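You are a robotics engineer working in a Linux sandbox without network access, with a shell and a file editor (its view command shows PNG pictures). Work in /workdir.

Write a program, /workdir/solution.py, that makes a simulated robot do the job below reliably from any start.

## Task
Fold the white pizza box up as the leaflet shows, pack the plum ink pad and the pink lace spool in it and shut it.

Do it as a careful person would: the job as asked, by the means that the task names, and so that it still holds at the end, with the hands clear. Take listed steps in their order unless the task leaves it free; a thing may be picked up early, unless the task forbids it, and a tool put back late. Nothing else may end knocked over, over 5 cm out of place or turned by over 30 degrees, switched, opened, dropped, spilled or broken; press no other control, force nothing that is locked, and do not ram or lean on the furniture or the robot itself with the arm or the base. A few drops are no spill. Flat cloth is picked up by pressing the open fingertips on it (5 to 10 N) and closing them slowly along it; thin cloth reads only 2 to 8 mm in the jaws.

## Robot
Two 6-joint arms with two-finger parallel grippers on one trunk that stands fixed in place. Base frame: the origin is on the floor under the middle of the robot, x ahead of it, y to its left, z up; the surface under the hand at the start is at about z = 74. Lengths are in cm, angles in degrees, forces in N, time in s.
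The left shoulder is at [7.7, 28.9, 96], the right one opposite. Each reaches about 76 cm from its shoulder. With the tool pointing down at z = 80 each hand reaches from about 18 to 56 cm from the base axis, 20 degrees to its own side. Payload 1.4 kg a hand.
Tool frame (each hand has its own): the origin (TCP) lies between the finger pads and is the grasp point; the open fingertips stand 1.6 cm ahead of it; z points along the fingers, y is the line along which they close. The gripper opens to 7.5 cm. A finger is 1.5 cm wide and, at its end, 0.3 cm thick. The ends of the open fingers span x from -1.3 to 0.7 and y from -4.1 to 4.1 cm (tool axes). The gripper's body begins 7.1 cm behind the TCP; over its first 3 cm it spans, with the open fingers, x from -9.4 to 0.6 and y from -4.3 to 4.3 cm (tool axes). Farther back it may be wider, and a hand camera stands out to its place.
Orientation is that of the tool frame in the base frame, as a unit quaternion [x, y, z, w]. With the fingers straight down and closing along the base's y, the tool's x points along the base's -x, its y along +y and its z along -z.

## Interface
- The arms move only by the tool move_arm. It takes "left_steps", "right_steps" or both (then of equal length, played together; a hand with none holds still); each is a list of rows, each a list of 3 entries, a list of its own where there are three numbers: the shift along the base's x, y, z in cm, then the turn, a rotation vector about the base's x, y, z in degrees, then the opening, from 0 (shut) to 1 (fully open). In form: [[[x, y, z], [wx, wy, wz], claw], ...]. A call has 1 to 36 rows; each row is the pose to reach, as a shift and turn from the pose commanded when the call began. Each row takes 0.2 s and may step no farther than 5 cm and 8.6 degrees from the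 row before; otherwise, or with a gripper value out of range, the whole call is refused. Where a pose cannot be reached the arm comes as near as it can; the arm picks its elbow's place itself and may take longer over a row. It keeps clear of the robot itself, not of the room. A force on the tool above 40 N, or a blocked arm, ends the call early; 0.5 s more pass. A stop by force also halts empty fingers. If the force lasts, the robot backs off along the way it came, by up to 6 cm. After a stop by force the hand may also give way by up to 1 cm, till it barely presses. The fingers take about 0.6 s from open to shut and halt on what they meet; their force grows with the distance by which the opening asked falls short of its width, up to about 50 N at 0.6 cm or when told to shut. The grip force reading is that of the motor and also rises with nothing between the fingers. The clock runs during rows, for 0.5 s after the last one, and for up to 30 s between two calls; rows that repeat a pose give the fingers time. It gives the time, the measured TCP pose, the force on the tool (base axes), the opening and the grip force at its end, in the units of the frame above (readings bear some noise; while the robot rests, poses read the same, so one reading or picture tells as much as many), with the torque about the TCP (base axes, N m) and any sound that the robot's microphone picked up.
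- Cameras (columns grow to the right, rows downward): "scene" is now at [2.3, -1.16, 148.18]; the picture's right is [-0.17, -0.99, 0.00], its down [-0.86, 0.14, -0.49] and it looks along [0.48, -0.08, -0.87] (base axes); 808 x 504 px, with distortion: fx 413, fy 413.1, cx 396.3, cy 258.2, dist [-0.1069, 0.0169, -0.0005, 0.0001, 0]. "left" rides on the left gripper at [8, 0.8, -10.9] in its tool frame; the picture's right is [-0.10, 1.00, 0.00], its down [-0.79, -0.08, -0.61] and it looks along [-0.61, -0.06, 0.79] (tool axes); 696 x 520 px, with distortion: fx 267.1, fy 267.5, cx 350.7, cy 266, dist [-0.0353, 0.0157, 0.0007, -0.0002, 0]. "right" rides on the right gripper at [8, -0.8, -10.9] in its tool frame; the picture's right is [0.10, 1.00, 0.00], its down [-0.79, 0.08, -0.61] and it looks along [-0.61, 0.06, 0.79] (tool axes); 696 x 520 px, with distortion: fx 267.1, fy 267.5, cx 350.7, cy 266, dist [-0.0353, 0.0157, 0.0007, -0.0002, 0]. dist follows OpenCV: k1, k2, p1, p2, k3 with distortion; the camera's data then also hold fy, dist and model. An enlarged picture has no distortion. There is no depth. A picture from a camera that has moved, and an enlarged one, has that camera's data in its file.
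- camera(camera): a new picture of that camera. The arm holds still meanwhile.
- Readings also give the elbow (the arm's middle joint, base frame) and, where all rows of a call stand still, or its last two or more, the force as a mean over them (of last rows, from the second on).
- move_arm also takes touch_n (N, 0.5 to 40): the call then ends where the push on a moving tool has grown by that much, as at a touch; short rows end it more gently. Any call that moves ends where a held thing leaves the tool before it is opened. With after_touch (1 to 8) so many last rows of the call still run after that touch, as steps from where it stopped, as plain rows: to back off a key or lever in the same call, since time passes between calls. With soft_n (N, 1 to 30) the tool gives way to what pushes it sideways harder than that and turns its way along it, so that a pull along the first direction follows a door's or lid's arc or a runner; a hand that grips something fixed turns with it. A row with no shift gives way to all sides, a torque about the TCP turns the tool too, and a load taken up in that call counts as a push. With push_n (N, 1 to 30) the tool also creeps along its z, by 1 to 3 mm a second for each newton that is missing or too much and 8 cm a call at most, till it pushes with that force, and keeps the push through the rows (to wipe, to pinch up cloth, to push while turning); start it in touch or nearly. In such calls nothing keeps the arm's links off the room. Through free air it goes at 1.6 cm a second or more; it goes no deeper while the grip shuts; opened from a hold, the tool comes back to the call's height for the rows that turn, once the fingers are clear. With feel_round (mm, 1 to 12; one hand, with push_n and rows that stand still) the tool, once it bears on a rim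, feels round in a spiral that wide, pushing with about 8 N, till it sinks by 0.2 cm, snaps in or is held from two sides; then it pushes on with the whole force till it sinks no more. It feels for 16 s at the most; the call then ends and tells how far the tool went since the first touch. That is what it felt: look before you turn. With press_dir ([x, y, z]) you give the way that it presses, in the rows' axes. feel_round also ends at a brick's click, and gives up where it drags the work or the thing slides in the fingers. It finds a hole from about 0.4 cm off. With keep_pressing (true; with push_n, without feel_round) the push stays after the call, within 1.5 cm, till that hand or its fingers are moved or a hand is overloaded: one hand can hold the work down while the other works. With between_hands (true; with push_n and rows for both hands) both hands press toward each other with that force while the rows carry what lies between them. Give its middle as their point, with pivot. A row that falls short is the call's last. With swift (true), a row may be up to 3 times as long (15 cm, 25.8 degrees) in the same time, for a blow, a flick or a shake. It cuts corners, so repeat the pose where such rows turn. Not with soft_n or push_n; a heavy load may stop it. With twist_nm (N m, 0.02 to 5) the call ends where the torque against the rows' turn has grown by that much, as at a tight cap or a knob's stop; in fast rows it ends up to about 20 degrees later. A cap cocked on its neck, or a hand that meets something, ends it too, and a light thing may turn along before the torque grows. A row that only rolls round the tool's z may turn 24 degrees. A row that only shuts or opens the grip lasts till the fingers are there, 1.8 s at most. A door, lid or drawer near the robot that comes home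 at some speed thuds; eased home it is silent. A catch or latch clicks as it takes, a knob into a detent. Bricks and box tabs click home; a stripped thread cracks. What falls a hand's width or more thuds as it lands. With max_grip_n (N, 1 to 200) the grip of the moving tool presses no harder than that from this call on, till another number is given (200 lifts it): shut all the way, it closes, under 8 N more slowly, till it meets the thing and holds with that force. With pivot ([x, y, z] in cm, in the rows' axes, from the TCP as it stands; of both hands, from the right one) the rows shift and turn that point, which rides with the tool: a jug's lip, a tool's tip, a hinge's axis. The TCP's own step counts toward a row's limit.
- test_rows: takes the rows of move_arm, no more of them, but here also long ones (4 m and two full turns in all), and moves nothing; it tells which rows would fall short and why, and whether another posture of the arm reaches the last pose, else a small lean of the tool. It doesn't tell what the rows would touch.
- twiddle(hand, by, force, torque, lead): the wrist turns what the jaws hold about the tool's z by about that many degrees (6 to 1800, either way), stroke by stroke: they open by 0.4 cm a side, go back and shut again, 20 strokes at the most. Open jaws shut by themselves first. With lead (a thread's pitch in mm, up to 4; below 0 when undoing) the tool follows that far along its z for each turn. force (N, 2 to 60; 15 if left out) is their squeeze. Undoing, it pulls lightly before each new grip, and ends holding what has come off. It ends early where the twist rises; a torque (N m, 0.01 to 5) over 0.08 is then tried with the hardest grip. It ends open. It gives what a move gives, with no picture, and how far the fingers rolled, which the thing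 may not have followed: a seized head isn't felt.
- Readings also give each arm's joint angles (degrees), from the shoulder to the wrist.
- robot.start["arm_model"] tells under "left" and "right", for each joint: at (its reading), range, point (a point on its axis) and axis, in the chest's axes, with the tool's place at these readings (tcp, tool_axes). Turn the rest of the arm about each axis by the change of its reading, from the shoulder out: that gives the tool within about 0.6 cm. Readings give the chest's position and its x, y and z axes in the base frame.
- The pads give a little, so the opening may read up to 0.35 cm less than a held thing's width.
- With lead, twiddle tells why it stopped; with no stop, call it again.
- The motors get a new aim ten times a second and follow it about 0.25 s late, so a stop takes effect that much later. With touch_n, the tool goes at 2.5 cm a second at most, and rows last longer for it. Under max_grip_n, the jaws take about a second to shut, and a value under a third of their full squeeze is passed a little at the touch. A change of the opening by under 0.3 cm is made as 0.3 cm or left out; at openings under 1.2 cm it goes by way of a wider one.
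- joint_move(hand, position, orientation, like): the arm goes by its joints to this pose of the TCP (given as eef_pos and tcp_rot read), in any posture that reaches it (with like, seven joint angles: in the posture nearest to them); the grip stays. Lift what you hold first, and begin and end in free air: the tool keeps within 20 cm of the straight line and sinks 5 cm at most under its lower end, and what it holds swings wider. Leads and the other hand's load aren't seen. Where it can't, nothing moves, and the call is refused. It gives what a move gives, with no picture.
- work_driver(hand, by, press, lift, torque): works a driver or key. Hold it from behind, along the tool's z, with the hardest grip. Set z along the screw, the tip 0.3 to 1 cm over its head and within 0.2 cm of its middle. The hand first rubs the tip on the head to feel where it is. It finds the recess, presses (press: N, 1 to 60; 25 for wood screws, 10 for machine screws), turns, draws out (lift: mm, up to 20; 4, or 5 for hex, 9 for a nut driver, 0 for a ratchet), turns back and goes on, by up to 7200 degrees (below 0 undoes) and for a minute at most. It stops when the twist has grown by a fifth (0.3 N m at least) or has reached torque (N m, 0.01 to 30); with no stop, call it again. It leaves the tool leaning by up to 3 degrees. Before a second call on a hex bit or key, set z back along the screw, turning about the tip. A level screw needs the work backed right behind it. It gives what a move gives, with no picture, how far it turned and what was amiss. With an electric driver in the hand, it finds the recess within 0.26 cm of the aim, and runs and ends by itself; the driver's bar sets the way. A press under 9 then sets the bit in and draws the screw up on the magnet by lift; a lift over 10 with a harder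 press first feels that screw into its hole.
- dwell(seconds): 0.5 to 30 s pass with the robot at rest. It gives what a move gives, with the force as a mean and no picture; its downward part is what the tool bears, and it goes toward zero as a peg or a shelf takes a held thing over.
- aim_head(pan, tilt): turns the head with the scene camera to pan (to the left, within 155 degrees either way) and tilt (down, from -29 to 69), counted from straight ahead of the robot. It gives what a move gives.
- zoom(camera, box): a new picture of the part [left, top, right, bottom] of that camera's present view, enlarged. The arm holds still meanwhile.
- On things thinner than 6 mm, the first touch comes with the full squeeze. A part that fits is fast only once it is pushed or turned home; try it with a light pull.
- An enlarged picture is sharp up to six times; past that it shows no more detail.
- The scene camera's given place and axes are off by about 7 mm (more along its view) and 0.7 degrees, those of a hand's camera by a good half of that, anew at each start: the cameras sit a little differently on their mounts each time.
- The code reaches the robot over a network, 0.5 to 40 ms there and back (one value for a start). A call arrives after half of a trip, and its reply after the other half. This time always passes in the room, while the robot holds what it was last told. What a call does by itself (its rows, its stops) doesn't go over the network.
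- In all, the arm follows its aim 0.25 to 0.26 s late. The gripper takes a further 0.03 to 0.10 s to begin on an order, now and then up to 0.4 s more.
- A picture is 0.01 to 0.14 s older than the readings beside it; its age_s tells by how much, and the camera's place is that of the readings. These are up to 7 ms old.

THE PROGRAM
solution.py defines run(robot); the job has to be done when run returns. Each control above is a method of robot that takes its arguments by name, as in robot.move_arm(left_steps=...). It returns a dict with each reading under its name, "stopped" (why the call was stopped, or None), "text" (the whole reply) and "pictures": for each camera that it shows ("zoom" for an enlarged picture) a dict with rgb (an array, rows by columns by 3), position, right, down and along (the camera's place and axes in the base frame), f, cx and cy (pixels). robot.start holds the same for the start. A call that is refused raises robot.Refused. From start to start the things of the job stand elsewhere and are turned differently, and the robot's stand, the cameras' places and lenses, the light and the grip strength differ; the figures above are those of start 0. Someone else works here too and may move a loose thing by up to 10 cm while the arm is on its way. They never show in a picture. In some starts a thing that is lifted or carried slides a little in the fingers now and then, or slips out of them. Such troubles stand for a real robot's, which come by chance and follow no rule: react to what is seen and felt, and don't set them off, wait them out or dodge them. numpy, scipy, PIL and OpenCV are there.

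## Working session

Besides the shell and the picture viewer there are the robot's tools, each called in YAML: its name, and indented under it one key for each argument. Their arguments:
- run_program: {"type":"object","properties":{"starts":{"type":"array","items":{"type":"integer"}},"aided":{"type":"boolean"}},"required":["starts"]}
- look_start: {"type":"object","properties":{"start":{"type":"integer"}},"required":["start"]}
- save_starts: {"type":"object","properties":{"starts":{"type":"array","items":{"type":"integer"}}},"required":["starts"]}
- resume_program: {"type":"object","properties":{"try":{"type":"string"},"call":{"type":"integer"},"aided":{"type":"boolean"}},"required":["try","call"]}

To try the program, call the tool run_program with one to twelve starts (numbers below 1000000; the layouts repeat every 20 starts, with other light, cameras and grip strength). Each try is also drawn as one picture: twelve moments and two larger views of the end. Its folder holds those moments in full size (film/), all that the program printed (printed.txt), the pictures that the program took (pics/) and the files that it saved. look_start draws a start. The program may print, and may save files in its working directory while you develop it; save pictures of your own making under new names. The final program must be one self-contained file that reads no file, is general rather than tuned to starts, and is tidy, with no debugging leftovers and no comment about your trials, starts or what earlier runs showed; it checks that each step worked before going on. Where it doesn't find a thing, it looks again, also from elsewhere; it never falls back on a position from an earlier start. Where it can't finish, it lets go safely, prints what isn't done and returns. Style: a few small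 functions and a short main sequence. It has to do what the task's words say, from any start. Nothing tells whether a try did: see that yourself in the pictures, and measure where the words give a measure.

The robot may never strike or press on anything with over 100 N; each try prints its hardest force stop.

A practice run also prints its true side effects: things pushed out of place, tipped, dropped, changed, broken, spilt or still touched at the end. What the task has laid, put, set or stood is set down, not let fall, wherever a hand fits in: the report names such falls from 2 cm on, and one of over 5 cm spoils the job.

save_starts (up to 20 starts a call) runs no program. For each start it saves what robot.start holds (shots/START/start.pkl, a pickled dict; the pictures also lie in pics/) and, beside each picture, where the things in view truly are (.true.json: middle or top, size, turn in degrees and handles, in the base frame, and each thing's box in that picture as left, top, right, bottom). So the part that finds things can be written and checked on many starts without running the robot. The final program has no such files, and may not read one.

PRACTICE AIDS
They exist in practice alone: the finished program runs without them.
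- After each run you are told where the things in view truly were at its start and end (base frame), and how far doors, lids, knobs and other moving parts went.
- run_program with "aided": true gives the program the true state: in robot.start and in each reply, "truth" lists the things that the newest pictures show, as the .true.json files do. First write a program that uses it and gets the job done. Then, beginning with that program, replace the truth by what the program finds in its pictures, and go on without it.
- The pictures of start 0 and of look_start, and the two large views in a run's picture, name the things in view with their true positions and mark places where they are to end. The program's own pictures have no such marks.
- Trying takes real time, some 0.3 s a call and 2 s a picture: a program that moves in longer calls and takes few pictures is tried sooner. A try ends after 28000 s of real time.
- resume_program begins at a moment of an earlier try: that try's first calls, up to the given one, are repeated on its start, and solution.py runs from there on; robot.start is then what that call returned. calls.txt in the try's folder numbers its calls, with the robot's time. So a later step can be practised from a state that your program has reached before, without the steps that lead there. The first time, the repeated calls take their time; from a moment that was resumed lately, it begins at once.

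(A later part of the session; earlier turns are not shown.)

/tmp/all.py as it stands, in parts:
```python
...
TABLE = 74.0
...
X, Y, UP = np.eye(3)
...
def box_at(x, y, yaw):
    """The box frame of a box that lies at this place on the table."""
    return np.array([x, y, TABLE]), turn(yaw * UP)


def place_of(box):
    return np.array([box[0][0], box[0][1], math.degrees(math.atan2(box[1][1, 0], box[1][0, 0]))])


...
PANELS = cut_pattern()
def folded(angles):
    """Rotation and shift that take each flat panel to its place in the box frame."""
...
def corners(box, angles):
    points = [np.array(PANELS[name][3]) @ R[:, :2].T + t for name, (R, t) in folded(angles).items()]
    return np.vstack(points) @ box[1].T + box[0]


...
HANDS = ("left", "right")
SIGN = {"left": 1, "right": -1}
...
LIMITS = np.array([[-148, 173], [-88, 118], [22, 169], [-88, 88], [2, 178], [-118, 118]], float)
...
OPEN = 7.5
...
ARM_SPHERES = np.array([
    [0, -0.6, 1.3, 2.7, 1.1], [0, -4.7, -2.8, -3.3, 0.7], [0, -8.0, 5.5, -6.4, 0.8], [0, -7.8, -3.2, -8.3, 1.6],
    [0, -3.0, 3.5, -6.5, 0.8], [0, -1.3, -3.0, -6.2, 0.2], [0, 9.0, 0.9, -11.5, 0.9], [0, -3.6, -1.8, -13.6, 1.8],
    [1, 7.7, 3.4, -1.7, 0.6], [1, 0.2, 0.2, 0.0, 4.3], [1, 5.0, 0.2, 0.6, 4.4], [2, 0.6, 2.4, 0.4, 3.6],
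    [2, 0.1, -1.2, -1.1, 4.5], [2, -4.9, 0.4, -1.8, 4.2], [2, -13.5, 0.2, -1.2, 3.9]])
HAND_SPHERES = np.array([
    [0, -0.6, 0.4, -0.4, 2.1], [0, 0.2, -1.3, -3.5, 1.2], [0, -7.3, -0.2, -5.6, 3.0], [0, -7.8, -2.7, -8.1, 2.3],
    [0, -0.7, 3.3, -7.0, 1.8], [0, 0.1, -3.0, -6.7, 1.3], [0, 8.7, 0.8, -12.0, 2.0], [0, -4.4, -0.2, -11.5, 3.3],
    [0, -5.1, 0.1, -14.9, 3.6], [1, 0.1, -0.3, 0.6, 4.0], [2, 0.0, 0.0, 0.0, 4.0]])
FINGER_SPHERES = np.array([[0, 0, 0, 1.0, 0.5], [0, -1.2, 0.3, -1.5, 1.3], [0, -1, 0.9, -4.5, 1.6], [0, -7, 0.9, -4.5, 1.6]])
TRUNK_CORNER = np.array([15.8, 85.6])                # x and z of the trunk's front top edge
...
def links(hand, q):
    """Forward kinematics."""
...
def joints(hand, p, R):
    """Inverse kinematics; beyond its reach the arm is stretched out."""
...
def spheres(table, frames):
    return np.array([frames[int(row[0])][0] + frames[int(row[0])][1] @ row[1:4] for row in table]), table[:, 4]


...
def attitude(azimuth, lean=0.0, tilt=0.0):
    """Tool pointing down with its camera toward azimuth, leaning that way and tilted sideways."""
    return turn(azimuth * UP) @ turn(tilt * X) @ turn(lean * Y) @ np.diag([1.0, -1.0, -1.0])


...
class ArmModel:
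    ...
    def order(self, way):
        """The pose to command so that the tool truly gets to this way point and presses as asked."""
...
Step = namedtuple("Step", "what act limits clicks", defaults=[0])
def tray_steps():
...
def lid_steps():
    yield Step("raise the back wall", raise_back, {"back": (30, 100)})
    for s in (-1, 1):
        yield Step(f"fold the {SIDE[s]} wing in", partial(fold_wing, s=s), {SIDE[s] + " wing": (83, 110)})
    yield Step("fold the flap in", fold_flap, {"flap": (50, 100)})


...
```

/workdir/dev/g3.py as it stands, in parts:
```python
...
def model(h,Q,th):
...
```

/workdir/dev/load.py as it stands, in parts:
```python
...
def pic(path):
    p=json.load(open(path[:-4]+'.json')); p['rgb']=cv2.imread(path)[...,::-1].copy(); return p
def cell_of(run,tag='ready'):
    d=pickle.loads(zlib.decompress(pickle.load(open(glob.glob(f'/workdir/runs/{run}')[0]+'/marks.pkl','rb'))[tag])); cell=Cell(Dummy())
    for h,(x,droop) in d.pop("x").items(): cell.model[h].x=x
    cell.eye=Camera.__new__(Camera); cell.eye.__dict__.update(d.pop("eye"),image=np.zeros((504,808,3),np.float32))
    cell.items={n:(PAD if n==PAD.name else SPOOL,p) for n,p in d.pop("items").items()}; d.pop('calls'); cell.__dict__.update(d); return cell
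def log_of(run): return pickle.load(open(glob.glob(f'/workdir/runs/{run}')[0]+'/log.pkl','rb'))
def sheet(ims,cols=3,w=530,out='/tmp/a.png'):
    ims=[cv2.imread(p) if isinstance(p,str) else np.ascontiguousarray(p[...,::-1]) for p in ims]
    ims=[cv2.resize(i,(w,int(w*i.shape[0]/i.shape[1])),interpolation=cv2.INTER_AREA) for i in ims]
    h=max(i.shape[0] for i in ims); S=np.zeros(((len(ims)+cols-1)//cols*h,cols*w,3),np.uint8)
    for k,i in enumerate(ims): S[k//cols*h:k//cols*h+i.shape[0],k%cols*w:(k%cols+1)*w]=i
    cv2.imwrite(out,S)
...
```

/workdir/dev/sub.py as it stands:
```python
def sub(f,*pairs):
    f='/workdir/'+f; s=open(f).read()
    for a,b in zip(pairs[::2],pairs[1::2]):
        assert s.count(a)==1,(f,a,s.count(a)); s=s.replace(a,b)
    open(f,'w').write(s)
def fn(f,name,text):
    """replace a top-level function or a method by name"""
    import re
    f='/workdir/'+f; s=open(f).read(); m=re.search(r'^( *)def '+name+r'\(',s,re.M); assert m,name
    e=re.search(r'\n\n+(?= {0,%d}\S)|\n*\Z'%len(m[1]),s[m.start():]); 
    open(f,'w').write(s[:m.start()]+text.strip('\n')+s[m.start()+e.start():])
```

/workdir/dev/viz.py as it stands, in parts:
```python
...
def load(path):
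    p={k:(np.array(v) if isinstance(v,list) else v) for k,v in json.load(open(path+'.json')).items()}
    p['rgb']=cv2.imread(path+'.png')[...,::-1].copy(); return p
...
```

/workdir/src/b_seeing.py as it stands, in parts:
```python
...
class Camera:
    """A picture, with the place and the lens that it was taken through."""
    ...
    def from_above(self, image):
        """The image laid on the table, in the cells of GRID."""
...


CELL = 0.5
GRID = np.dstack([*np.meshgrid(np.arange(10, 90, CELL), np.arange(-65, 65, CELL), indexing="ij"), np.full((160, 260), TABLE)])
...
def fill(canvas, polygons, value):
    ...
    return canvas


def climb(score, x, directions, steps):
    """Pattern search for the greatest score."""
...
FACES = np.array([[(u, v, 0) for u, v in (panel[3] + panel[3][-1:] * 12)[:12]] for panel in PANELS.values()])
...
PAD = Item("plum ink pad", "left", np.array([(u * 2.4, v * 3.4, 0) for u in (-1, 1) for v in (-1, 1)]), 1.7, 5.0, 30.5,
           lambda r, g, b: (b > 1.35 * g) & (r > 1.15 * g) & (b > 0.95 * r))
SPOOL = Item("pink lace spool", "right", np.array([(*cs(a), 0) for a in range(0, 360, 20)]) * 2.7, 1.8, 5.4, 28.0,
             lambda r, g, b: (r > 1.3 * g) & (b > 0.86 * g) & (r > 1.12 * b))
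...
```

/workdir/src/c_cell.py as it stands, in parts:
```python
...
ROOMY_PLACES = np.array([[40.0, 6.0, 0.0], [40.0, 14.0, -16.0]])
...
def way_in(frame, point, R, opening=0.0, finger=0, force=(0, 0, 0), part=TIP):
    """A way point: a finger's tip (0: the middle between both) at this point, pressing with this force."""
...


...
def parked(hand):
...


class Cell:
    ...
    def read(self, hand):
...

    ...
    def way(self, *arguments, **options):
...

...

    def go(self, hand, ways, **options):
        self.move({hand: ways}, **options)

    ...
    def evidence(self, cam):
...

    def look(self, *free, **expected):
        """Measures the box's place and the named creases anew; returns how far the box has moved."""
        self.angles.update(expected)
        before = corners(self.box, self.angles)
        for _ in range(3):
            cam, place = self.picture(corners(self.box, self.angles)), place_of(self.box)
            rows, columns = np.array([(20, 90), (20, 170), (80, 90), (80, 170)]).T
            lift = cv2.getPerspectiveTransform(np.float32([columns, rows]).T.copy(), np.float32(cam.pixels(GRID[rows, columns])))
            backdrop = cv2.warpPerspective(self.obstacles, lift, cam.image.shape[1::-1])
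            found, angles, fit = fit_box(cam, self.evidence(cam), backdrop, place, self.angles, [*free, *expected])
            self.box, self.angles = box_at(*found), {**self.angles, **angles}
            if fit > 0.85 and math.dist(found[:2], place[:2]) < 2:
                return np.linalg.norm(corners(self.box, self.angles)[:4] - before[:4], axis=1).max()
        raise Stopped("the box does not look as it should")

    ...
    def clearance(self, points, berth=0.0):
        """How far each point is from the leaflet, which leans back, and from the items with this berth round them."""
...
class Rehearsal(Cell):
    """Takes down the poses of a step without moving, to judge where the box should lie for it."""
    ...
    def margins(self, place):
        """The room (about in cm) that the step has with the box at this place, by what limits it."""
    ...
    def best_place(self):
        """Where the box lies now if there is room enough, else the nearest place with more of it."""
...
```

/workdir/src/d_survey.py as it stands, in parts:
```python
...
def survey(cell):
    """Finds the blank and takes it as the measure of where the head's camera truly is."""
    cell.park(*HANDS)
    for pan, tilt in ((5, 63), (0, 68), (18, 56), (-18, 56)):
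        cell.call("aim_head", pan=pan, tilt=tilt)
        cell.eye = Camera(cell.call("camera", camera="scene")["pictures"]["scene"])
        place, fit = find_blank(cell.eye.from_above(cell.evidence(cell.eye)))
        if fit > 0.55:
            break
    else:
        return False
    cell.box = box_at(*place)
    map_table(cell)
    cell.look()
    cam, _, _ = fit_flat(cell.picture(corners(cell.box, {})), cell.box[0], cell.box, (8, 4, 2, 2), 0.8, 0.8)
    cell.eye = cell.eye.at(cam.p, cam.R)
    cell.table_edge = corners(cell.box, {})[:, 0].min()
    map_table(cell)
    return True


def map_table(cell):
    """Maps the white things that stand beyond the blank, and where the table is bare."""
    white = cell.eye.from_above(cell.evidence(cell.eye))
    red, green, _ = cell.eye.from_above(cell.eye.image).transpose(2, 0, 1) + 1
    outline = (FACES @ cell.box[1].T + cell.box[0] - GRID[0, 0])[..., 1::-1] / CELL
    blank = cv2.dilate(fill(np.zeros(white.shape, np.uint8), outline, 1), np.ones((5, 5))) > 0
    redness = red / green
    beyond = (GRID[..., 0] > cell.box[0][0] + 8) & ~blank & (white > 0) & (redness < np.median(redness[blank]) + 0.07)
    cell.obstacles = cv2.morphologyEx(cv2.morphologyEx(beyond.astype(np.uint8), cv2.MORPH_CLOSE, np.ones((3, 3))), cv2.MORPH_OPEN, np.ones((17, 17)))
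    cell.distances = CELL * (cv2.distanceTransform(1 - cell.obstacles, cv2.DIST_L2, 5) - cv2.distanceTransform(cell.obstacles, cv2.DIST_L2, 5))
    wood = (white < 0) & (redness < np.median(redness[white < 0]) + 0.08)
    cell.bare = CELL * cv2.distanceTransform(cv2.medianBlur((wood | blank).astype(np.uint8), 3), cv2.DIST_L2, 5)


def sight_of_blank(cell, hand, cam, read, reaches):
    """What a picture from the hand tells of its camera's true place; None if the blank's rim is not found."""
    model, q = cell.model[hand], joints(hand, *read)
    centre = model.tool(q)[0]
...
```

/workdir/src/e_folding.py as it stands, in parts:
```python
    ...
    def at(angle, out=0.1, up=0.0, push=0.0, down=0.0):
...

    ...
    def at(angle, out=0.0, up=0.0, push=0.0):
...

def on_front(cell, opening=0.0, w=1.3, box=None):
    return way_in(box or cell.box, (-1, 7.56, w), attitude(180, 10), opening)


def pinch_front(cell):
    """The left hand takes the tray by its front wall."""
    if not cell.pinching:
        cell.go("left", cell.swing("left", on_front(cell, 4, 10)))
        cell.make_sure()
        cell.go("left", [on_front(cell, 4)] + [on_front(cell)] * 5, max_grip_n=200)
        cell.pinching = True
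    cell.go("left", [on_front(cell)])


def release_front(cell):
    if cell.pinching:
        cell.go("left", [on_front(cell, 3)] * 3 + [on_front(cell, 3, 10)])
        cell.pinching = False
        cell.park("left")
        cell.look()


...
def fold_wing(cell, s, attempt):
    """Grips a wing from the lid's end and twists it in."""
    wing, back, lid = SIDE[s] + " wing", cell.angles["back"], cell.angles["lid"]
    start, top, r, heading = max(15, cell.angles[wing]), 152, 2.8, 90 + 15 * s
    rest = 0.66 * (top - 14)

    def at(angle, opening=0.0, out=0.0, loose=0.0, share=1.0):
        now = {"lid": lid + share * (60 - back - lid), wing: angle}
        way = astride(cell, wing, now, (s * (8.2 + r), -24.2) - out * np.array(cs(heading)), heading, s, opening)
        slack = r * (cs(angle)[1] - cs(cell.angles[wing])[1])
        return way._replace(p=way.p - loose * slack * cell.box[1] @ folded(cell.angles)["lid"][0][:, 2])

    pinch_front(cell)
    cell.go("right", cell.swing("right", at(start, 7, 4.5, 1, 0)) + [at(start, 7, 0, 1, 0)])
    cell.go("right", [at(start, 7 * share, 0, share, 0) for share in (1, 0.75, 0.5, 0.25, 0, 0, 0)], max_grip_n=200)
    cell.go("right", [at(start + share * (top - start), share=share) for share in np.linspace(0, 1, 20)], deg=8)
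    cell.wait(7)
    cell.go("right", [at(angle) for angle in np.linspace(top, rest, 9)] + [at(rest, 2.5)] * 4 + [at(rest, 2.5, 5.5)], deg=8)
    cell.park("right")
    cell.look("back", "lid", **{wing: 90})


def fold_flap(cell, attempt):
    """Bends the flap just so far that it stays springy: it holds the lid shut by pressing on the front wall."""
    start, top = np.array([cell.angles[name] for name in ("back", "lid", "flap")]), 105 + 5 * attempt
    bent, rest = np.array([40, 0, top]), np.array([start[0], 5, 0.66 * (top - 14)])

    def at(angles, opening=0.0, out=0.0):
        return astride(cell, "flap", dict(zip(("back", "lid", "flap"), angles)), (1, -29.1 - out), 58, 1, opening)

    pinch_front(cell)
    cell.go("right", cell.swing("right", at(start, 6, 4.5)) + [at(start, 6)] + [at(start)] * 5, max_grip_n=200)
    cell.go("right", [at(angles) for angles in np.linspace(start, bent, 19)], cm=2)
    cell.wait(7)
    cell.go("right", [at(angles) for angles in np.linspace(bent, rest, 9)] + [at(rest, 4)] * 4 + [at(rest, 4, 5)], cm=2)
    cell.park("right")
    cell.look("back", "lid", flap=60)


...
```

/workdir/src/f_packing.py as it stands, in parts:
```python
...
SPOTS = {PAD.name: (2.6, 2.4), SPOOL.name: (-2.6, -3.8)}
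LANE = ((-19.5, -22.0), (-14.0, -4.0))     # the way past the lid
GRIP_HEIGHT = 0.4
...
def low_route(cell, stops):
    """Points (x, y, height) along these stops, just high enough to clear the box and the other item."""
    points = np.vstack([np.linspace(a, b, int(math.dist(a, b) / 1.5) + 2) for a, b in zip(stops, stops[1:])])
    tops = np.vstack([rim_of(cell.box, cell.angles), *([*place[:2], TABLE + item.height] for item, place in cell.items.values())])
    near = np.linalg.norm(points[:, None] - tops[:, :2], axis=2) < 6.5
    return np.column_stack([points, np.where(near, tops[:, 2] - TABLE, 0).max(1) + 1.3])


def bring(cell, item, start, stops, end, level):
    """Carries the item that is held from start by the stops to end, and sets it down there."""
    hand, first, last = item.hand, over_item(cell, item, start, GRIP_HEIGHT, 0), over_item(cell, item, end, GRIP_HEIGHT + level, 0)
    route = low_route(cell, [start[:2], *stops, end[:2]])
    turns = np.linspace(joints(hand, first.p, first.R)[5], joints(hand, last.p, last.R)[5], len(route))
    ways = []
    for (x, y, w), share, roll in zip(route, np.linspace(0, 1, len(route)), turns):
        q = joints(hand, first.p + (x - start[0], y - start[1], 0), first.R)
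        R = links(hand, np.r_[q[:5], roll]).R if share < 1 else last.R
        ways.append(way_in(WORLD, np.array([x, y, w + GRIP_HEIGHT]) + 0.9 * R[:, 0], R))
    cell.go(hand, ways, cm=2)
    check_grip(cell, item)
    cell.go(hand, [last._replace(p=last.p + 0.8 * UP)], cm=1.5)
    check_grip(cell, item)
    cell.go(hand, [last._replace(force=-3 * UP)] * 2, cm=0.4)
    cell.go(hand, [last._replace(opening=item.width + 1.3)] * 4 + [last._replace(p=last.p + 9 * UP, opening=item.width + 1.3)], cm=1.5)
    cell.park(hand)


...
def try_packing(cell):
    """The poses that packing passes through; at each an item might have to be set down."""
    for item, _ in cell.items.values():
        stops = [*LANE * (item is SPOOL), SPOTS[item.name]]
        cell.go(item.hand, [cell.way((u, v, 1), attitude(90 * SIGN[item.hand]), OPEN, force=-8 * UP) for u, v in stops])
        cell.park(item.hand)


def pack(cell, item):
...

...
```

View /workdir/runs/077_start22/film.png

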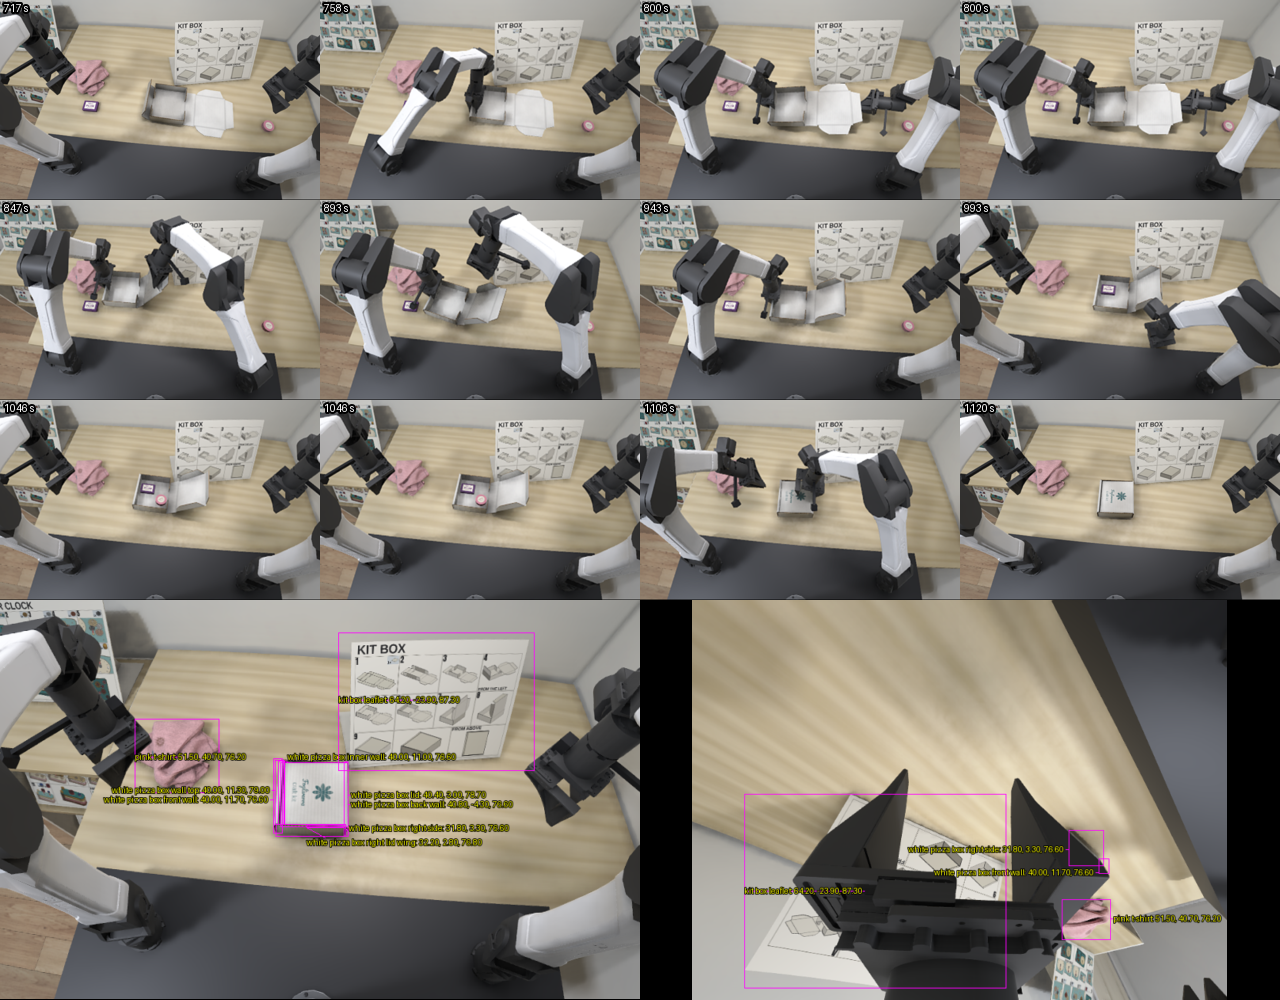

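```bash
cd /workdir && cat > /tmp/e.py <<'E'
exec(open('/workdir/dev/sub.py').read())
sub('src/c_cell.py','fit > 0.85 and','fit > 0.75 and')
sub('src/e_folding.py','''def on_front(cell, opening=0.0, w=1.3, box=None):
    return way_in(box or cell.box, (-1, 7.56, w), attitude(180, 10), opening)''','''def on_front(cell, opening=0.0, up=0.0, box=None):
    depth = 1.3 if len(cell.items) == 2 else 2.4    # clear of what is packed
    return way_in(box or cell.box, (-1, 7.56, depth + up), attitude(180, 10), opening)''',
'on_front(cell, 4, 10)','on_front(cell, 4, 8)','on_front(cell, 3, 10)','on_front(cell, 3, 8)')
sub('src/f_packing.py','''    return np.column_stack([points, np.where(near, tops[:, 2] - TABLE, 0).max(1) + 1.3])''',
'''    over_trunk = np.interp(points[:, 0], (26, 30), (4.8, 0))
    return np.column_stack([points, np.maximum(np.where(near, tops[:, 2] - TABLE, 0).max(1), over_trunk) + 1.3])''',
'''        stops = [*LANE * (item is SPOOL), SPOTS[item.name]]
        cell.go(item.hand, [cell.way((u, v, 1), attitude(90 * SIGN[item.hand]), OPEN, force=-8 * UP) for u, v in stops])''',
'''        stops = [(*stop, 6) for stop in LANE if item is SPOOL] + [(*SPOTS[item.name], 1)]
        cell.go(item.hand, [cell.way(stop, attitude(90 * SIGN[item.hand]), OPEN, force=-8 * UP) for stop in stops])''')
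E
python3 /tmp/e.py; cat > dev/swings.py <<'E'
"""swings.py run tag: clearance of the free swings from the box, for the whole job"""
exec(open('/workdir/dev/load.py').read())
import traceback
def dense(box,angles):
    P=[]
    for name,(R,t) in folded(angles).items():
        o=np.array(PANELS[name][3],np.float32); lo,hi=o.min(0),o.max(0)
        g=[(u,v) for u in np.linspace(lo[0],hi[0],int((hi[0]-lo[0])/0.8)+2) for v in np.linspace(lo[1],hi[1],int((hi[1]-lo[1])/0.8)+2) if cv2.pointPolygonTest(o,(float(u),float(v)),True)>-0.1]
        P.append(np.array(g)@R[:,:2].T+t)
    return np.vstack(P)@box[1].T+box[0]
class Sim(Cell):
    def __init__(s,cell): s.__dict__.update(cell.__dict__); s.pend=[]; s.unsure=set(); s.aim={h:s.model[h].order(parked(h)) for h in HANDS}
    def call(s,c,**k): return s.reply
    def play(s,rows,o):
        for h,(p,R,op) in rows[-1].items(): s.aim[h],s.opening[h]=(p,R),op
        return []
    def touch(s,h,w): s.go(h,[w])
    def judge(s,where,h,ways,angles):
        P=dense(s.box,angles); out=[];oth=[];jl=[];tr=[]
        for w in ways:
            fr=links(h,joints(h,w.p,w.R)).frames
            f=np.vstack([(FINGER_SPHERES+[0,0,w.opening/2,0,0])*[1,1,k,1,1] for k in (1,-1)])
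            c,r=spheres(np.vstack([HAND_SPHERES[2:],f]),fr)
            out.append((np.linalg.norm(c[:,None]-P,axis=2).min(1)-r).min()); oth.append((s.clearance(c)-r).min())
            c,r=spheres(HAND_SPHERES,links(h,joints(h,*s.model[h].order(w))).frames); b=c[:,::2]-TRUNK_CORNER
            tr.append((np.hypot(*np.maximum(b,0).T)+np.minimum(b.max(1),0)-r).min())
        if min(out)<LIM or min(oth)<LIM or min(tr)<1: print('  ',where,h,'box %.1f@%d/%d'%(min(out),np.argmin(out),len(out)),'things %.1f@%d'%(min(oth),np.argmin(oth)),'trunk %.1f@%d'%(min(tr),np.argmin(tr)))
    def swing(s,h,way):
        ways=Cell.swing(s,h,way); where=traceback.extract_stack()[-2].name
        if 'park' in where or where=='<dictcomp>' : s.pend.append((where,h,ways))
        else: s.judge(where,h,ways,s.angles)
        return ways
    def look(s,*f,**e):
        s.angles={**s.angles,**e}
        for a in s.pend: s.judge(*a,s.angles)
        s.pend=[]; return 0.0
LIM=2.5
cell=Sim(cell_of(sys.argv[1],sys.argv[2]))
for st in [*tray_steps(),*lid_steps(),'pack',Step('shut',shut,{})]:
    if st=='pack':
        cell.box=box_at(*Rehearsal(cell,try_packing,8).best_place()); print('pack',place_of(cell.box),{k:round(v,1) for k,v in Rehearsal(cell,try_packing,8).margins(place_of(cell.box)).items()}); cell.go('left',[on_front(cell)]); release_front(cell)
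        locate=lambda c,i:c.items[i.name][1]; check_grip=lambda *a:0; hand_view=lambda *a:0; find_item=lambda c,i,p:p
        for it in (PAD,SPOOL): pack(cell,it); cell.look()
        continue
    act=partial(st.act,attempt=0); r=Rehearsal(cell,act); cell.box=box_at(*r.best_place()); print(st.what,place_of(cell.box).round(),{k:round(float(v),1) for k,v in r.margins(place_of(cell.box)).items() if v<1.2})
    act(cell)
    if 'lift the front' in st.what: cell.angles['front']=3
E
python3 dev/swings.py '058_start22' ready
```

```text
lift the near side [37. 11. -6.] {}
lift the far side [37. 11. -6.] {}
stand the far side up [37. 11. -6.] {}
   raise_side left box 6.5@6/7 things 1.5@4 trunk 21.3@0
stand the near side up [ 40.  10. -11.] {}
fold the far front ear in [ 37.   7. -16.] {}
   fold_ear left box 5.0@5/6 things 0.2@4 trunk 21.1@0
fold the near front ear in [ 40.  12. -16.] {'things': 0.6}
fold the far back ear in [38.  6. -3.] {'things': 0.7}
fold the near back ear in [38.  6. -3.] {'things': 0.7}
lift the front [38.  6. -3.] {'things': 0.6}
raise the front wall [40.  2. -3.] {'things': 0.3}
   raise_front left box 6.9@9/10 things 2.2@6 trunk 12.5@9
lock the inner wall [36. -8. -3.] {}
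raise the back wall [32.  5.  0.] {}
fold the near wing in [44. 18. -6.] {}
   fold_wing right box 1.4@8/11 things 15.5@10 trunk 7.7@10
fold the far wing in [ 39.  17. -16.] {}
fold the flap in [42.  4.  2.] {}
   park right box 2.3@1/11 things 14.3@0 trunk 17.5@10
pack [43.   -0.75  7.7 ] {'table': np.float64(18.7), 'things': np.float64(0.5), 'joints': np.float64(2.3), 'trunk': np.float64(5.4), 'arms': 9}
   park right box 0.1@2/9 things 8.6@1 trunk 17.5@8
shut [40.  2.  0.] {}
```

```bash
cd /workdir && cat > /tmp/t.py <<'E'
exec(open('/workdir/dev/load.py').read())
for run in ('058_start21','058_start22','058_start26','058_start28','077*'):
    c=cell_of(run,'ready' if run[1]=='5' else 'fold the flap in'); ob=GRID[c.obstacles>0]
    print(run,{k:v[1].round() for k,v in c.items.items()},ob.min(0)[:2],ob.max(0)[:2],c.table_edge.round(1))
E
python3 /tmp/t.py; for s in 21 26 28; do echo == $s; python3 dev/swings.py "058_start$s" ready | grep -B1 '^  \|^pack' | grep -v '^--'; done
```

```text
058_start21 {'plum ink pad': array([34., 29., -9.]), 'pink lace spool': array([ 37., -38., -47.])} [ 46.5 -31.5] [89.5 51. ] 16.9
058_start22 {'plum ink pad': array([36., 18., 10.]), 'pink lace spool': array([ 31., -50., -38.])} [ 42.5 -56. ] [89.5 51. ] 8.8
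058_start26 {'plum ink pad': array([ 58.,  43., -33.]), 'pink lace spool': array([ 51., -30., -43.])} [ 69. -65.] [89.5 22. ] 36.2
058_start28 {'plum ink pad': array([39., 26., 30.]), 'pink lace spool': array([ 41., -36., -93.])} [ 59.  -39.5] [89.5 59. ] 25.4
077* {'pink lace spool': array([ 31., -50., -38.]), 'plum ink pad': array([34., 35., -2.])} [ 42.5 -56. ] [89.5 51. ] 8.8
== 21
fold the near wing in [ 40.  14. -16.] {}
   fold_wing right box 1.2@10/15 things 14.1@7 trunk 3.8@14
fold the flap in [37.  7.  0.] {}
   park right box 1.9@1/14 things 17.9@1 trunk 16.1@0
pack [41.5   3.75 10.5 ] {'table': np.float64(10.4), 'things': np.float64(3.2), 'joints': np.float64(3.6), 'trunk': np.float64(3.5), 'arms': 9}
   park right box -0.4@2/10 things 10.4@1 trunk 16.3@9
== 26
fold the near wing in [46. 16. -6.] {}
   fold_wing right box 1.5@8/11 things 13.4@5 trunk 8.1@10
fold the flap in [47. 10.  2.] {}
   park right box 2.4@0/12 things 18.1@0 trunk 17.2@11
pack [50.4  10.5  12.95] {'table': np.float64(1.0), 'things': np.float64(3.2), 'joints': np.float64(-1.1), 'trunk': np.float64(15.0), 'arms': 9}
   park right box -0.2@2/13 things 28.5@2 trunk 17.2@12
== 28
fold the near wing in [42. 11. -2.] {}
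   fold_wing right box 1.2@7/10 things 12.3@6 trunk 7.2@9
fold the flap in [38.  6.  0.] {}
   park right box 2.1@1/12 things 17.9@1 trunk 18.5@11
pack [43.   1.5 21. ] {'table': np.float64(6.7), 'things': np.float64(3.1), 'joints': np.float64(3.6), 'trunk': np.float64(9.5), 'arms': 9}
   park right box 0.9@2/8 things 23.0@1 trunk 18.5@7
```

```bash
cd /workdir && cat > /tmp/t.py <<'E'
exec(open('/workdir/dev/swings.py').read().split("LIM=2.5")[0])
cell=cell_of('077*','fold the flap in'); cell.angles.update(back=42,lid=8,flap=60)
for place in ((40,4,0),(43,0,10),(48,8,0),(38,6,-10)):
  cell.box=box_at(*place); P=dense(cell.box,cell.angles)
  for w in (1.7,4,6.5):
    row=[]
    for u in (-13,-14,-15,-16,-17,-19):
        m=9
        for v in np.arange(-36,-3,2):
            way=cell.way((u,v,w),attitude(-90),5.4); way=way._replace(p=way.p+0.9*way.R[:,0])
            fr=links('right',joints('right',way.p,way.R)).frames
            f=np.vstack([(FINGER_SPHERES+[0,0,way.opening/2,0,0])*[1,1,k,1,1] for k in (1,-1)])
            c,r=spheres(np.vstack([HAND_SPHERES[2:],ARM_SPHERES,f]),fr)
            m=min(m,(np.linalg.norm(c[:,None]-P,axis=2).min(1)-r).min())
        row.append(m)
    print(place,w,np.round(row,1))
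E
python3 /tmp/t.py
```

```text
(40, 4, 0) 1.7 [-1.  -0.1  0.8  1.7  2.5  4.4]
(40, 4, 0) 4 [-0.4  0.6  1.6  2.6  3.6  5.5]
(40, 4, 0) 6.5 [-0.4  0.6  1.6  2.6  3.6  5.6]
(43, 0, 10) 1.7 [-1.5 -0.8  0.1  1.   1.9  3.5]
(43, 0, 10) 4 [-0.4  0.6  1.5  2.2  3.   4.7]
(43, 0, 10) 6.5 [-0.4  0.6  1.6  2.6  3.6  5.6]
(48, 8, 0) 1.7 [-1.1 -0.2  0.7  1.7  2.5  4.3]
(48, 8, 0) 4 [-0.4  0.6  1.6  2.6  3.6  5.4]
(48, 8, 0) 6.5 [-0.4  0.6  1.6  2.6  3.6  5.6]
(38, 6, -10) 1.7 [-0.4  0.6  1.6  2.6  3.6  5.6]
(38, 6, -10) 4 [-0.4  0.6  1.6  2.6  3.6  5.6]
(38, 6, -10) 6.5 [-0.4  0.6  1.6  2.6  3.6  5.6]
```

```bash
cd /workdir && cat > /tmp/e.py <<'E'
exec(open('/workdir/dev/sub.py').read())
sub('src/f_packing.py','LANE = ((-19.5, -22.0), (-14.0, -4.0))     # the way past the lid','LANE = ((-16.5, -32.0), (-16.0, -8.0))     # the way past the lid',
'''    over_trunk = np.interp(points[:, 0], (26, 30), (4.8, 0))
    return np.column_stack([points, np.maximum(np.where(near, tops[:, 2] - TABLE, 0).max(1), over_trunk) + 1.3])''',
'''    over_trunk = np.interp(points[:, 0], (26, 30), (4.8, 2))
    return np.column_stack([points, np.maximum(np.where(near, tops[:, 2] - TABLE, 0).max(1), over_trunk) + 1.3])''',
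'''[last._replace(p=last.p + 9 * UP, opening=item.width + 1.3)], cm=1.5)''','''[last._replace(p=last.p + 19 * UP, opening=item.width + 1.3)], cm=2)''')
sub('src/e_folding.py','cell.swing("right", at(start, 7, 4.5, 1, 0)) + [at(start, 7, 0, 1, 0)]','cell.swing("right", at(start, 7, 7, 1, 0)) + [at(start, 7, 0, 1, 0)]',
'[at(rest, 4)] * 4 + [at(rest, 4, 5)]','[at(rest, 4)] * 4 + [at(rest, 4, 9)]')
sub('dev/swings.py','''    def touch(s,h,w)''','''    def go(s,h,ways,**k):
        if traceback.extract_stack()[-2].name=='bring' and len(ways)>8: s.judge('bring',h,[w._replace(opening=5.3) for w in ways],s.angles)
        for w in ways:
            q=joints(h,*s.model[h].order(w)); m=np.minimum(q-LIMITS[:,0],LIMITS[:,1]-q)
            if m.min()<0 or m[2]<1: print('   LIMIT',traceback.extract_stack()[-2].name,h,m.argmin(),m.min().round(1)); break
        Cell.go(s,h,ways,**k)
    def touch(s,h,w)''','LIM=2.5','''LIM=2.5
def tidy(c):
    i,p=c.items[PAD.name]
    if p[1]<30.5: c.items[PAD.name]=(i,np.array([p[0],35,0]))
    return c''','Sim(cell_of(sys.argv[1],sys.argv[2]))','Sim(tidy(cell_of(sys.argv[1],sys.argv[2])))','round(v,1)','round(float(v),1)')
E
python3 /tmp/e.py; for s in 21 22 26 28; do echo == $s; python3 dev/swings.py "058_start$s" ready | grep -B1 '^  \|^pack' | grep -v '^--'; done
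```

```text
== 21
fold the flap in [37.  7.  0.] {}
pack [40.8  6.  10.5] {'table': 10.5, 'things': 3.8, 'joints': 3.8, 'trunk': 3.4, 'arms': 9.0}
   bring left box 1.5@15/20 things 7.6@19 trunk 11.8@0
   bring right box 1.8@35/38 things 11.6@37 trunk 3.3@26
   LIMIT bring right 3 -2.1
== 22
lift the near side [ 42.  13. -16.] {'things': 0.9}
   hold_down left box 9.1@8/9 things 0.0@6 trunk 20.6@0
   park left box 10.5@0/9 things 0.0@1 trunk 18.1@8
stand the far side up [36.  8. -8.] {}
   raise_side left box 6.5@6/7 things 2.2@4 trunk 21.4@0
fold the far front ear in [39.  5. -8.] {}
   fold_ear left box 5.0@6/7 things 1.1@5 trunk 20.8@0
fold the flap in [37.  7.  0.] {}
pack [40.    8.25  5.25] {'table': 16.9, 'things': 3.8, 'joints': 3.7, 'trunk': 3.7, 'arms': 9.0}
   bring left box 1.5@14/18 things 4.8@2 trunk 15.0@0
   bring right box 1.9@44/47 things 14.1@46 trunk 4.5@35
   LIMIT bring right 3 -13.1
== 26
fold the flap in [47. 10.  2.] {}
pack [51.1 10.5  7.7] {'table': 1.0, 'things': 3.3, 'joints': -1.1, 'trunk': 15.0, 'arms': 9.0}
   bring left box 1.6@17/22 things 21.4@21 trunk 26.2@10
   LIMIT bring left 3 -8.6
   bring right box 0.5@39/40 things 25.0@0 trunk 15.8@28
   LIMIT bring right 2 -8.2
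   LIMIT bring right 2 -8.2
   LIMIT bring right 2 -8.1
   LIMIT bring right 2 -8.2
   park right box 1.4@0/13 things 32.5@3 trunk 17.2@12
== 28
fold the flap in [38.  6.  0.] {}
pack [42.3   3.75 12.95] {'table': 3.9, 'things': 4.2, 'joints': 4.4, 'trunk': 7.3, 'arms': 9.0}
   bring left box 1.7@17/21 things 18.8@0 trunk 19.7@0
   LIMIT bring left 3 -16.1
   bring right box 1.8@33/36 things 23.6@0 trunk 9.5@25
   LIMIT bring right 3 -16.9
```

```bash
cd /workdir && cat > /tmp/t.py <<'E'
exec(open('/workdir/dev/load.py').read())
ims=[]
for s in (21,22,26,28):
    c=cell_of(f'058_start{s}')
    im=np.dstack([c.obstacles*200,np.clip(c.bare*40,0,255),np.zeros_like(c.bare)]).astype(np.uint8)
    for x in range(20,90,10): im[int((x-10)/CELL),:,2]=255
    for y in range(-60,65,20): im[:,int((y+65)/CELL),2]=255
    ims.append(im[::-1,::-1])
    ims.append(cv2.imread(sorted(glob.glob(f'/workdir/runs/058_start{s}/pics/*scene.png'))[-1])[...,::-1])
sheet(ims,4,400)
E
python3 /tmp/t.py
```

```text
(no output)
```

View /tmp/a.png

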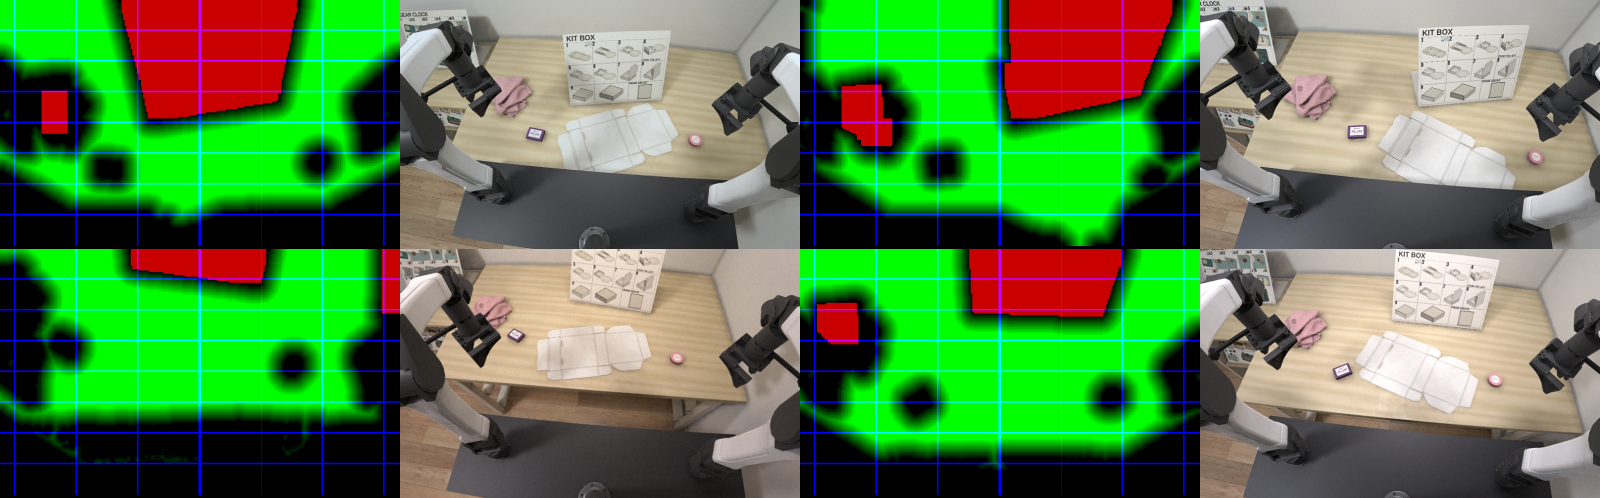

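```bash
cd /workdir && cat > /tmp/e.py <<'E'
exec(open('/workdir/dev/sub.py').read())
fn('src/d_survey.py','map_table','''def map_table(cell):
    """Maps the tall white things that stand beyond the blank, and where the table is bare."""
    white = cell.eye.from_above(cell.evidence(cell.eye))
    red, green, _ = cell.eye.from_above(cell.eye.image).transpose(2, 0, 1) + 1
    outline = (FACES @ cell.box[1].T + cell.box[0] - GRID[0, 0])[..., 1::-1] / CELL
    blank = cv2.dilate(fill(np.zeros(white.shape, np.uint8), outline, 1), np.ones((5, 5))) > 0
    redness, x = red / green, GRID[..., 0]
    beyond = (x > cell.box[0][0] + 8) & ~blank & (white > 0) & (redness < np.median(redness[blank]) + 0.07)
    solid = cv2.morphologyEx(cv2.morphologyEx(beyond.astype(np.uint8), cv2.MORPH_CLOSE, np.ones((3, 3))), cv2.MORPH_OPEN, np.ones((17, 17)))
    _, labels = cv2.connectedComponents(solid)
    cell.obstacles = solid * np.isin(labels, labels[x > 75])    # what is tall hides the table far behind it
    cell.distances = CELL * (cv2.distanceTransform(1 - cell.obstacles, cv2.DIST_L2, 5) - cv2.distanceTransform(cell.obstacles, cv2.DIST_L2, 5))
    wood = (white < 0) & (redness < np.median(redness[white < 0]) + 0.08)
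    cell.bare = CELL * cv2.distanceTransform(cv2.medianBlur((wood | blank).astype(np.uint8), 3), cv2.DIST_L2, 5)
    on_table = np.median(cell.bare[:, abs(GRID[0, :, 1]) < 25], axis=1) > 2
    cell.table_edge = min(corners(cell.box, {})[:, 0].min(), x[on_table, 0].min(initial=99) - 2)
''')
sub('src/d_survey.py','''    cell.table_edge = corners(cell.box, {})[:, 0].min()
''','')
sub('src/c_cell.py','''    def go(self, hand, ways''','''    def raised(self, hand, way):
        """This way point with the whole arm swung up from the shoulder."""
        p, R = links(hand, joints(hand, way.p, way.R) - [0, 14, 0, 0, 0, 0])[:2]
        return way._replace(p=p, R=R)

    def go(self, hand, ways''')
sub('src/f_packing.py','''    cell.go(hand, [last._replace(opening=item.width + 1.3)] * 4 + [last._replace(p=last.p + 19 * UP, opening=item.width + 1.3)], cm=2)
''','''    loose = last._replace(opening=item.width + 1.3)
    clear = loose._replace(p=last.p + 7 * UP)
    cell.go(hand, [loose] * 4 + [clear, cell.raised(hand, clear)], cm=2)
''')
E
python3 /tmp/e.py; cat > /tmp/t.py <<'E'
exec(open('/workdir/dev/load.py').read())
from scipy.optimize import minimize
def remap(s):
    c=cell_of(f'058_start{s}'); eye=c.eye
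    c.eye=Camera(pic(sorted(glob.glob(f'/workdir/runs/058_start{s}/pics/*scene.png'))[-1])).at(eye.p,eye.R)
    log,_=log_of(f'058_start{s}'); c.reply=log[-1][4]; map_table(c)
    i,p=c.items[PAD.name]
    if p[1]<30.5: c.items[PAD.name]=(i,np.array([p[0],35,0]))
    return c
if __name__=='__main__':
  for s in (21,22,26,28):
    c=remap(s); print(s,c.table_edge,GRID[c.obstacles>0].min(0))
    for st in [*tray_steps(),*lid_steps(),'pack',Step('shut',shut,{})]:
        r=Rehearsal(c,try_packing,8) if st=='pack' else Rehearsal(c,partial(st.act,attempt=0)); here=place_of(c.box); N=[0]
        def merit(place):
            N[0]+=1
            room = np.array(list(r.margins(place).values()))
            return -np.log(np.exp(-2 * room).sum() + math.exp(-4)) / 2 - 0.02 * np.linalg.norm((place - here) * [1, 1, 0.3]) - (place[2] / 50) ** 4
        st0=merit(here)
        if st0<1.2:
            t=time.time(); x0=max(here, *ROOMY_PLACES, key=merit); a,va=climb(merit, x0, np.diag([1, 1.5, 3.5]), (3, 1.5, 0.7)); ta=time.time()-t; t=time.time()
            res=minimize(lambda p:-merit(p),x0,method='Nelder-Mead',options=dict(initial_simplex=x0+np.vstack([np.zeros(3),np.diag([4,-5,10])]),maxfev=70,xatol=0.4,fatol=0.03)); tb=time.time()-t
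            print(' ',(st if st=='pack' else st.what)[:24].ljust(24),'%.1f'%st0,a.round(),'%.2f %.1fs'%(va,ta),res.x.round(),'%.2f %.1fs'%(-res.fun,tb))
            best=(a,va) if va>-res.fun else (res.x,-res.fun)
            if best[1]>st0+0.25: c.box=box_at(*best[0])
        if st!='pack':
            c.angles=r.angles
            if 'lift the front' in st.what: c.angles['front']=3
E
timeout 570 python3 /tmp/t.py
```

```text
21 16.821879968191876 [ 51.5 -31.5  74. ]
  lift the near side       0.1 [35. -3. 19.] 0.50 1.6s [37.  1.  8.] 0.93 1.9s
  lift the far side        0.6 [34.  2. 14.] 1.86 1.0s [34.  2. 13.] 1.87 1.4s
  stand the near side up   -2.8 [40.  7.  0.] 1.14 0.8s [41. 10. -6.] 1.29 1.3s
  fold the far front ear i -1.2 [36.  9.  0.] 1.52 1.5s [37. 10.  2.] 1.53 2.3s
  fold the far back ear in 1.1 [38. 10.  2.] 1.24 0.9s [37. 11.  1.] 1.32 1.5s
  lift the front           1.0 [38.  6. -3.] 1.90 1.1s [38.  6. -2.] 1.90 1.8s
  raise the front wall     0.5 [ 38.   6. -10.] 1.39 1.6s [37. -1. -0.] 1.25 1.6s
  lock the inner wall      -2.9 [37.  5.  0.] 1.76 2.7s [37.  6.  1.] 1.77 2.8s
  fold the near wing in    -8.7 [41. 20. -6.] 1.46 1.0s [42. 20. -9.] 1.49 1.4s
  fold the far wing in     -1.2 [ 40.  17. -16.] 1.90 1.3s [ 40.  18. -16.] 1.91 1.8s
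  fold the flap in         -13.9 [37.  7.  0.] 1.17 1.0s [41. 11.  9.] 1.36 1.2s
  shut                     1.0 [39.  6.  5.] 1.88 2.2s [40.  6.  5.] 1.88 3.7s
22 8.827811158181493 [ 51.5 -56.   74. ]
  lift the near side       -6.5 [ 42.  13. -16.] 0.17 1.2s [ 38.   9. -11.] 1.36 1.2s
  stand the near side up   0.4 [ 41.   8. -19.] 1.58 1.1s [ 41.   8. -17.] 1.58 1.1s
  fold the far back ear in -2.5 [36.  4.  0.] 0.96 1.2s [35.  4.  1.] 0.96 2.2s
  raise the front wall     0.5 [36. -2. -1.] 1.37 1.7s [36. -2.  0.] 1.37 2.2s
  raise the back wall      -3.4 [35.  6.  0.] 1.80 1.5s [37.  4. -5.] 1.84 1.8s
  fold the near wing in    -2.3 [43. 20. -1.] 1.60 1.0s [ 45.  19. -13.] 1.60 1.4s
  fold the far wing in     -3.6 [ 38.  16. -16.] 1.83 1.0s [ 40.  17. -21.] 1.85 1.8s
  fold the flap in         -14.6 [37.  7.  0.] 1.17 1.1s [40. 15. 14.] 1.40 1.9s
  pack                     -1.2 [40. 10. 10.] 1.87 0.2s [40. 10. 12.] 1.88 0.4s
  shut                     0.3 [39.  6.  5.] 1.89 2.0s [39.  6.  7.] 1.90 4.6s
26 33.5 [ 69. -65.  74.]
  lift the near side       -0.9 [43. 10. -6.] 0.11 0.8s [ 41.  -1. -17.] 0.49 2.5s
  lift the far side        -1.2 [44. 16.  0.] 1.10 2.0s [41.  9. 32.] 1.17 2.5s
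  stand the near side up   0.8 [43.  8. 37.] 1.37 1.3s [43.  9. 37.] 1.38 1.4s
  fold the far front ear i -4.3 [43. 10. 19.] 1.49 1.6s [43. 10. 18.] 1.49 1.9s
  fold the far back ear in -1.2 [ 42.   3. -10.] 0.87 1.4s [41.  4. -4.] 0.91 1.8s
  lock the inner wall      1.0 [41.  5.  0.] 1.51 1.8s [43. 10. 10.] 1.70 3.7s
  raise the back wall      -8.4 [43. 10.  2.] 1.90 1.3s [43. 11.  2.] 1.91 2.4s
  fold the near wing in    -4.8 [44. 16. -3.] 1.82 1.3s [47. 15. -6.] 1.82 2.0s
  fold the far wing in     -4.1 [ 42.  11. -18.] 1.81 1.4s [ 42.  12. -20.] 1.81 1.5s
  fold the flap in         -13.2 [47. 10.  2.] 0.99 1.1s [42. 15.  9.] 1.15 1.6s
  pack                     -5.4 [47. 15. 15.] -1.25 0.3s [47. 15. 15.] -1.25 0.3s
  shut                     -2.3 [42. 12.  2.] 1.80 3.5s [43. 13. -9.] 1.81 4.7s
28 22.0 [ 68.  -39.5  74. ]
  lift the near side       -2.7 [ 39.   4. -10.] 1.67 1.6s [ 39.   4. -13.] 1.67 1.8s
  lift the far side        -1.2 [37.  5. -2.] 1.76 1.5s [36.  5. -4.] 1.76 1.8s
  stand the near side up   -0.5 [38.  5. 21.] 1.58 1.1s [38.  3. 18.] 1.60 1.3s
  fold the near front ear  -0.2 [38.  4. 10.] 1.94 1.4s [39.  4. 11.] 1.94 1.6s
  fold the far back ear in 0.1 [37.  3. 11.] 1.11 1.5s [37.  3. 10.] 1.11 1.8s
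  raise the front wall     0.9 [37.  1. -0.] 1.20 1.1s [37.  0.  5.] 1.26 2.2s
  raise the back wall      -7.3 [34.  7.  0.] 1.80 1.7s [39.  3. -6.] 1.86 2.4s
  fold the near wing in    -1.4 [45. 12. -6.] 1.71 1.5s [46. 11. -6.] 1.72 2.2s
  fold the far wing in     -4.8 [ 38.  12. -16.] 1.80 1.5s [ 40.  10. -19.] 1.82 1.3s
  fold the flap in         -9.6 [39.  6.  0.] 1.26 0.8s [42.  9.  8.] 1.43 1.3s
  pack                     -1.1 [40.  6. 10.] 1.91 0.2s [40.  6. 10.] 1.92 0.4s
  shut                     -1.3 [40.  6.  5.] 1.85 1.7s [40.  7.  7.] 1.86 3.2s
```

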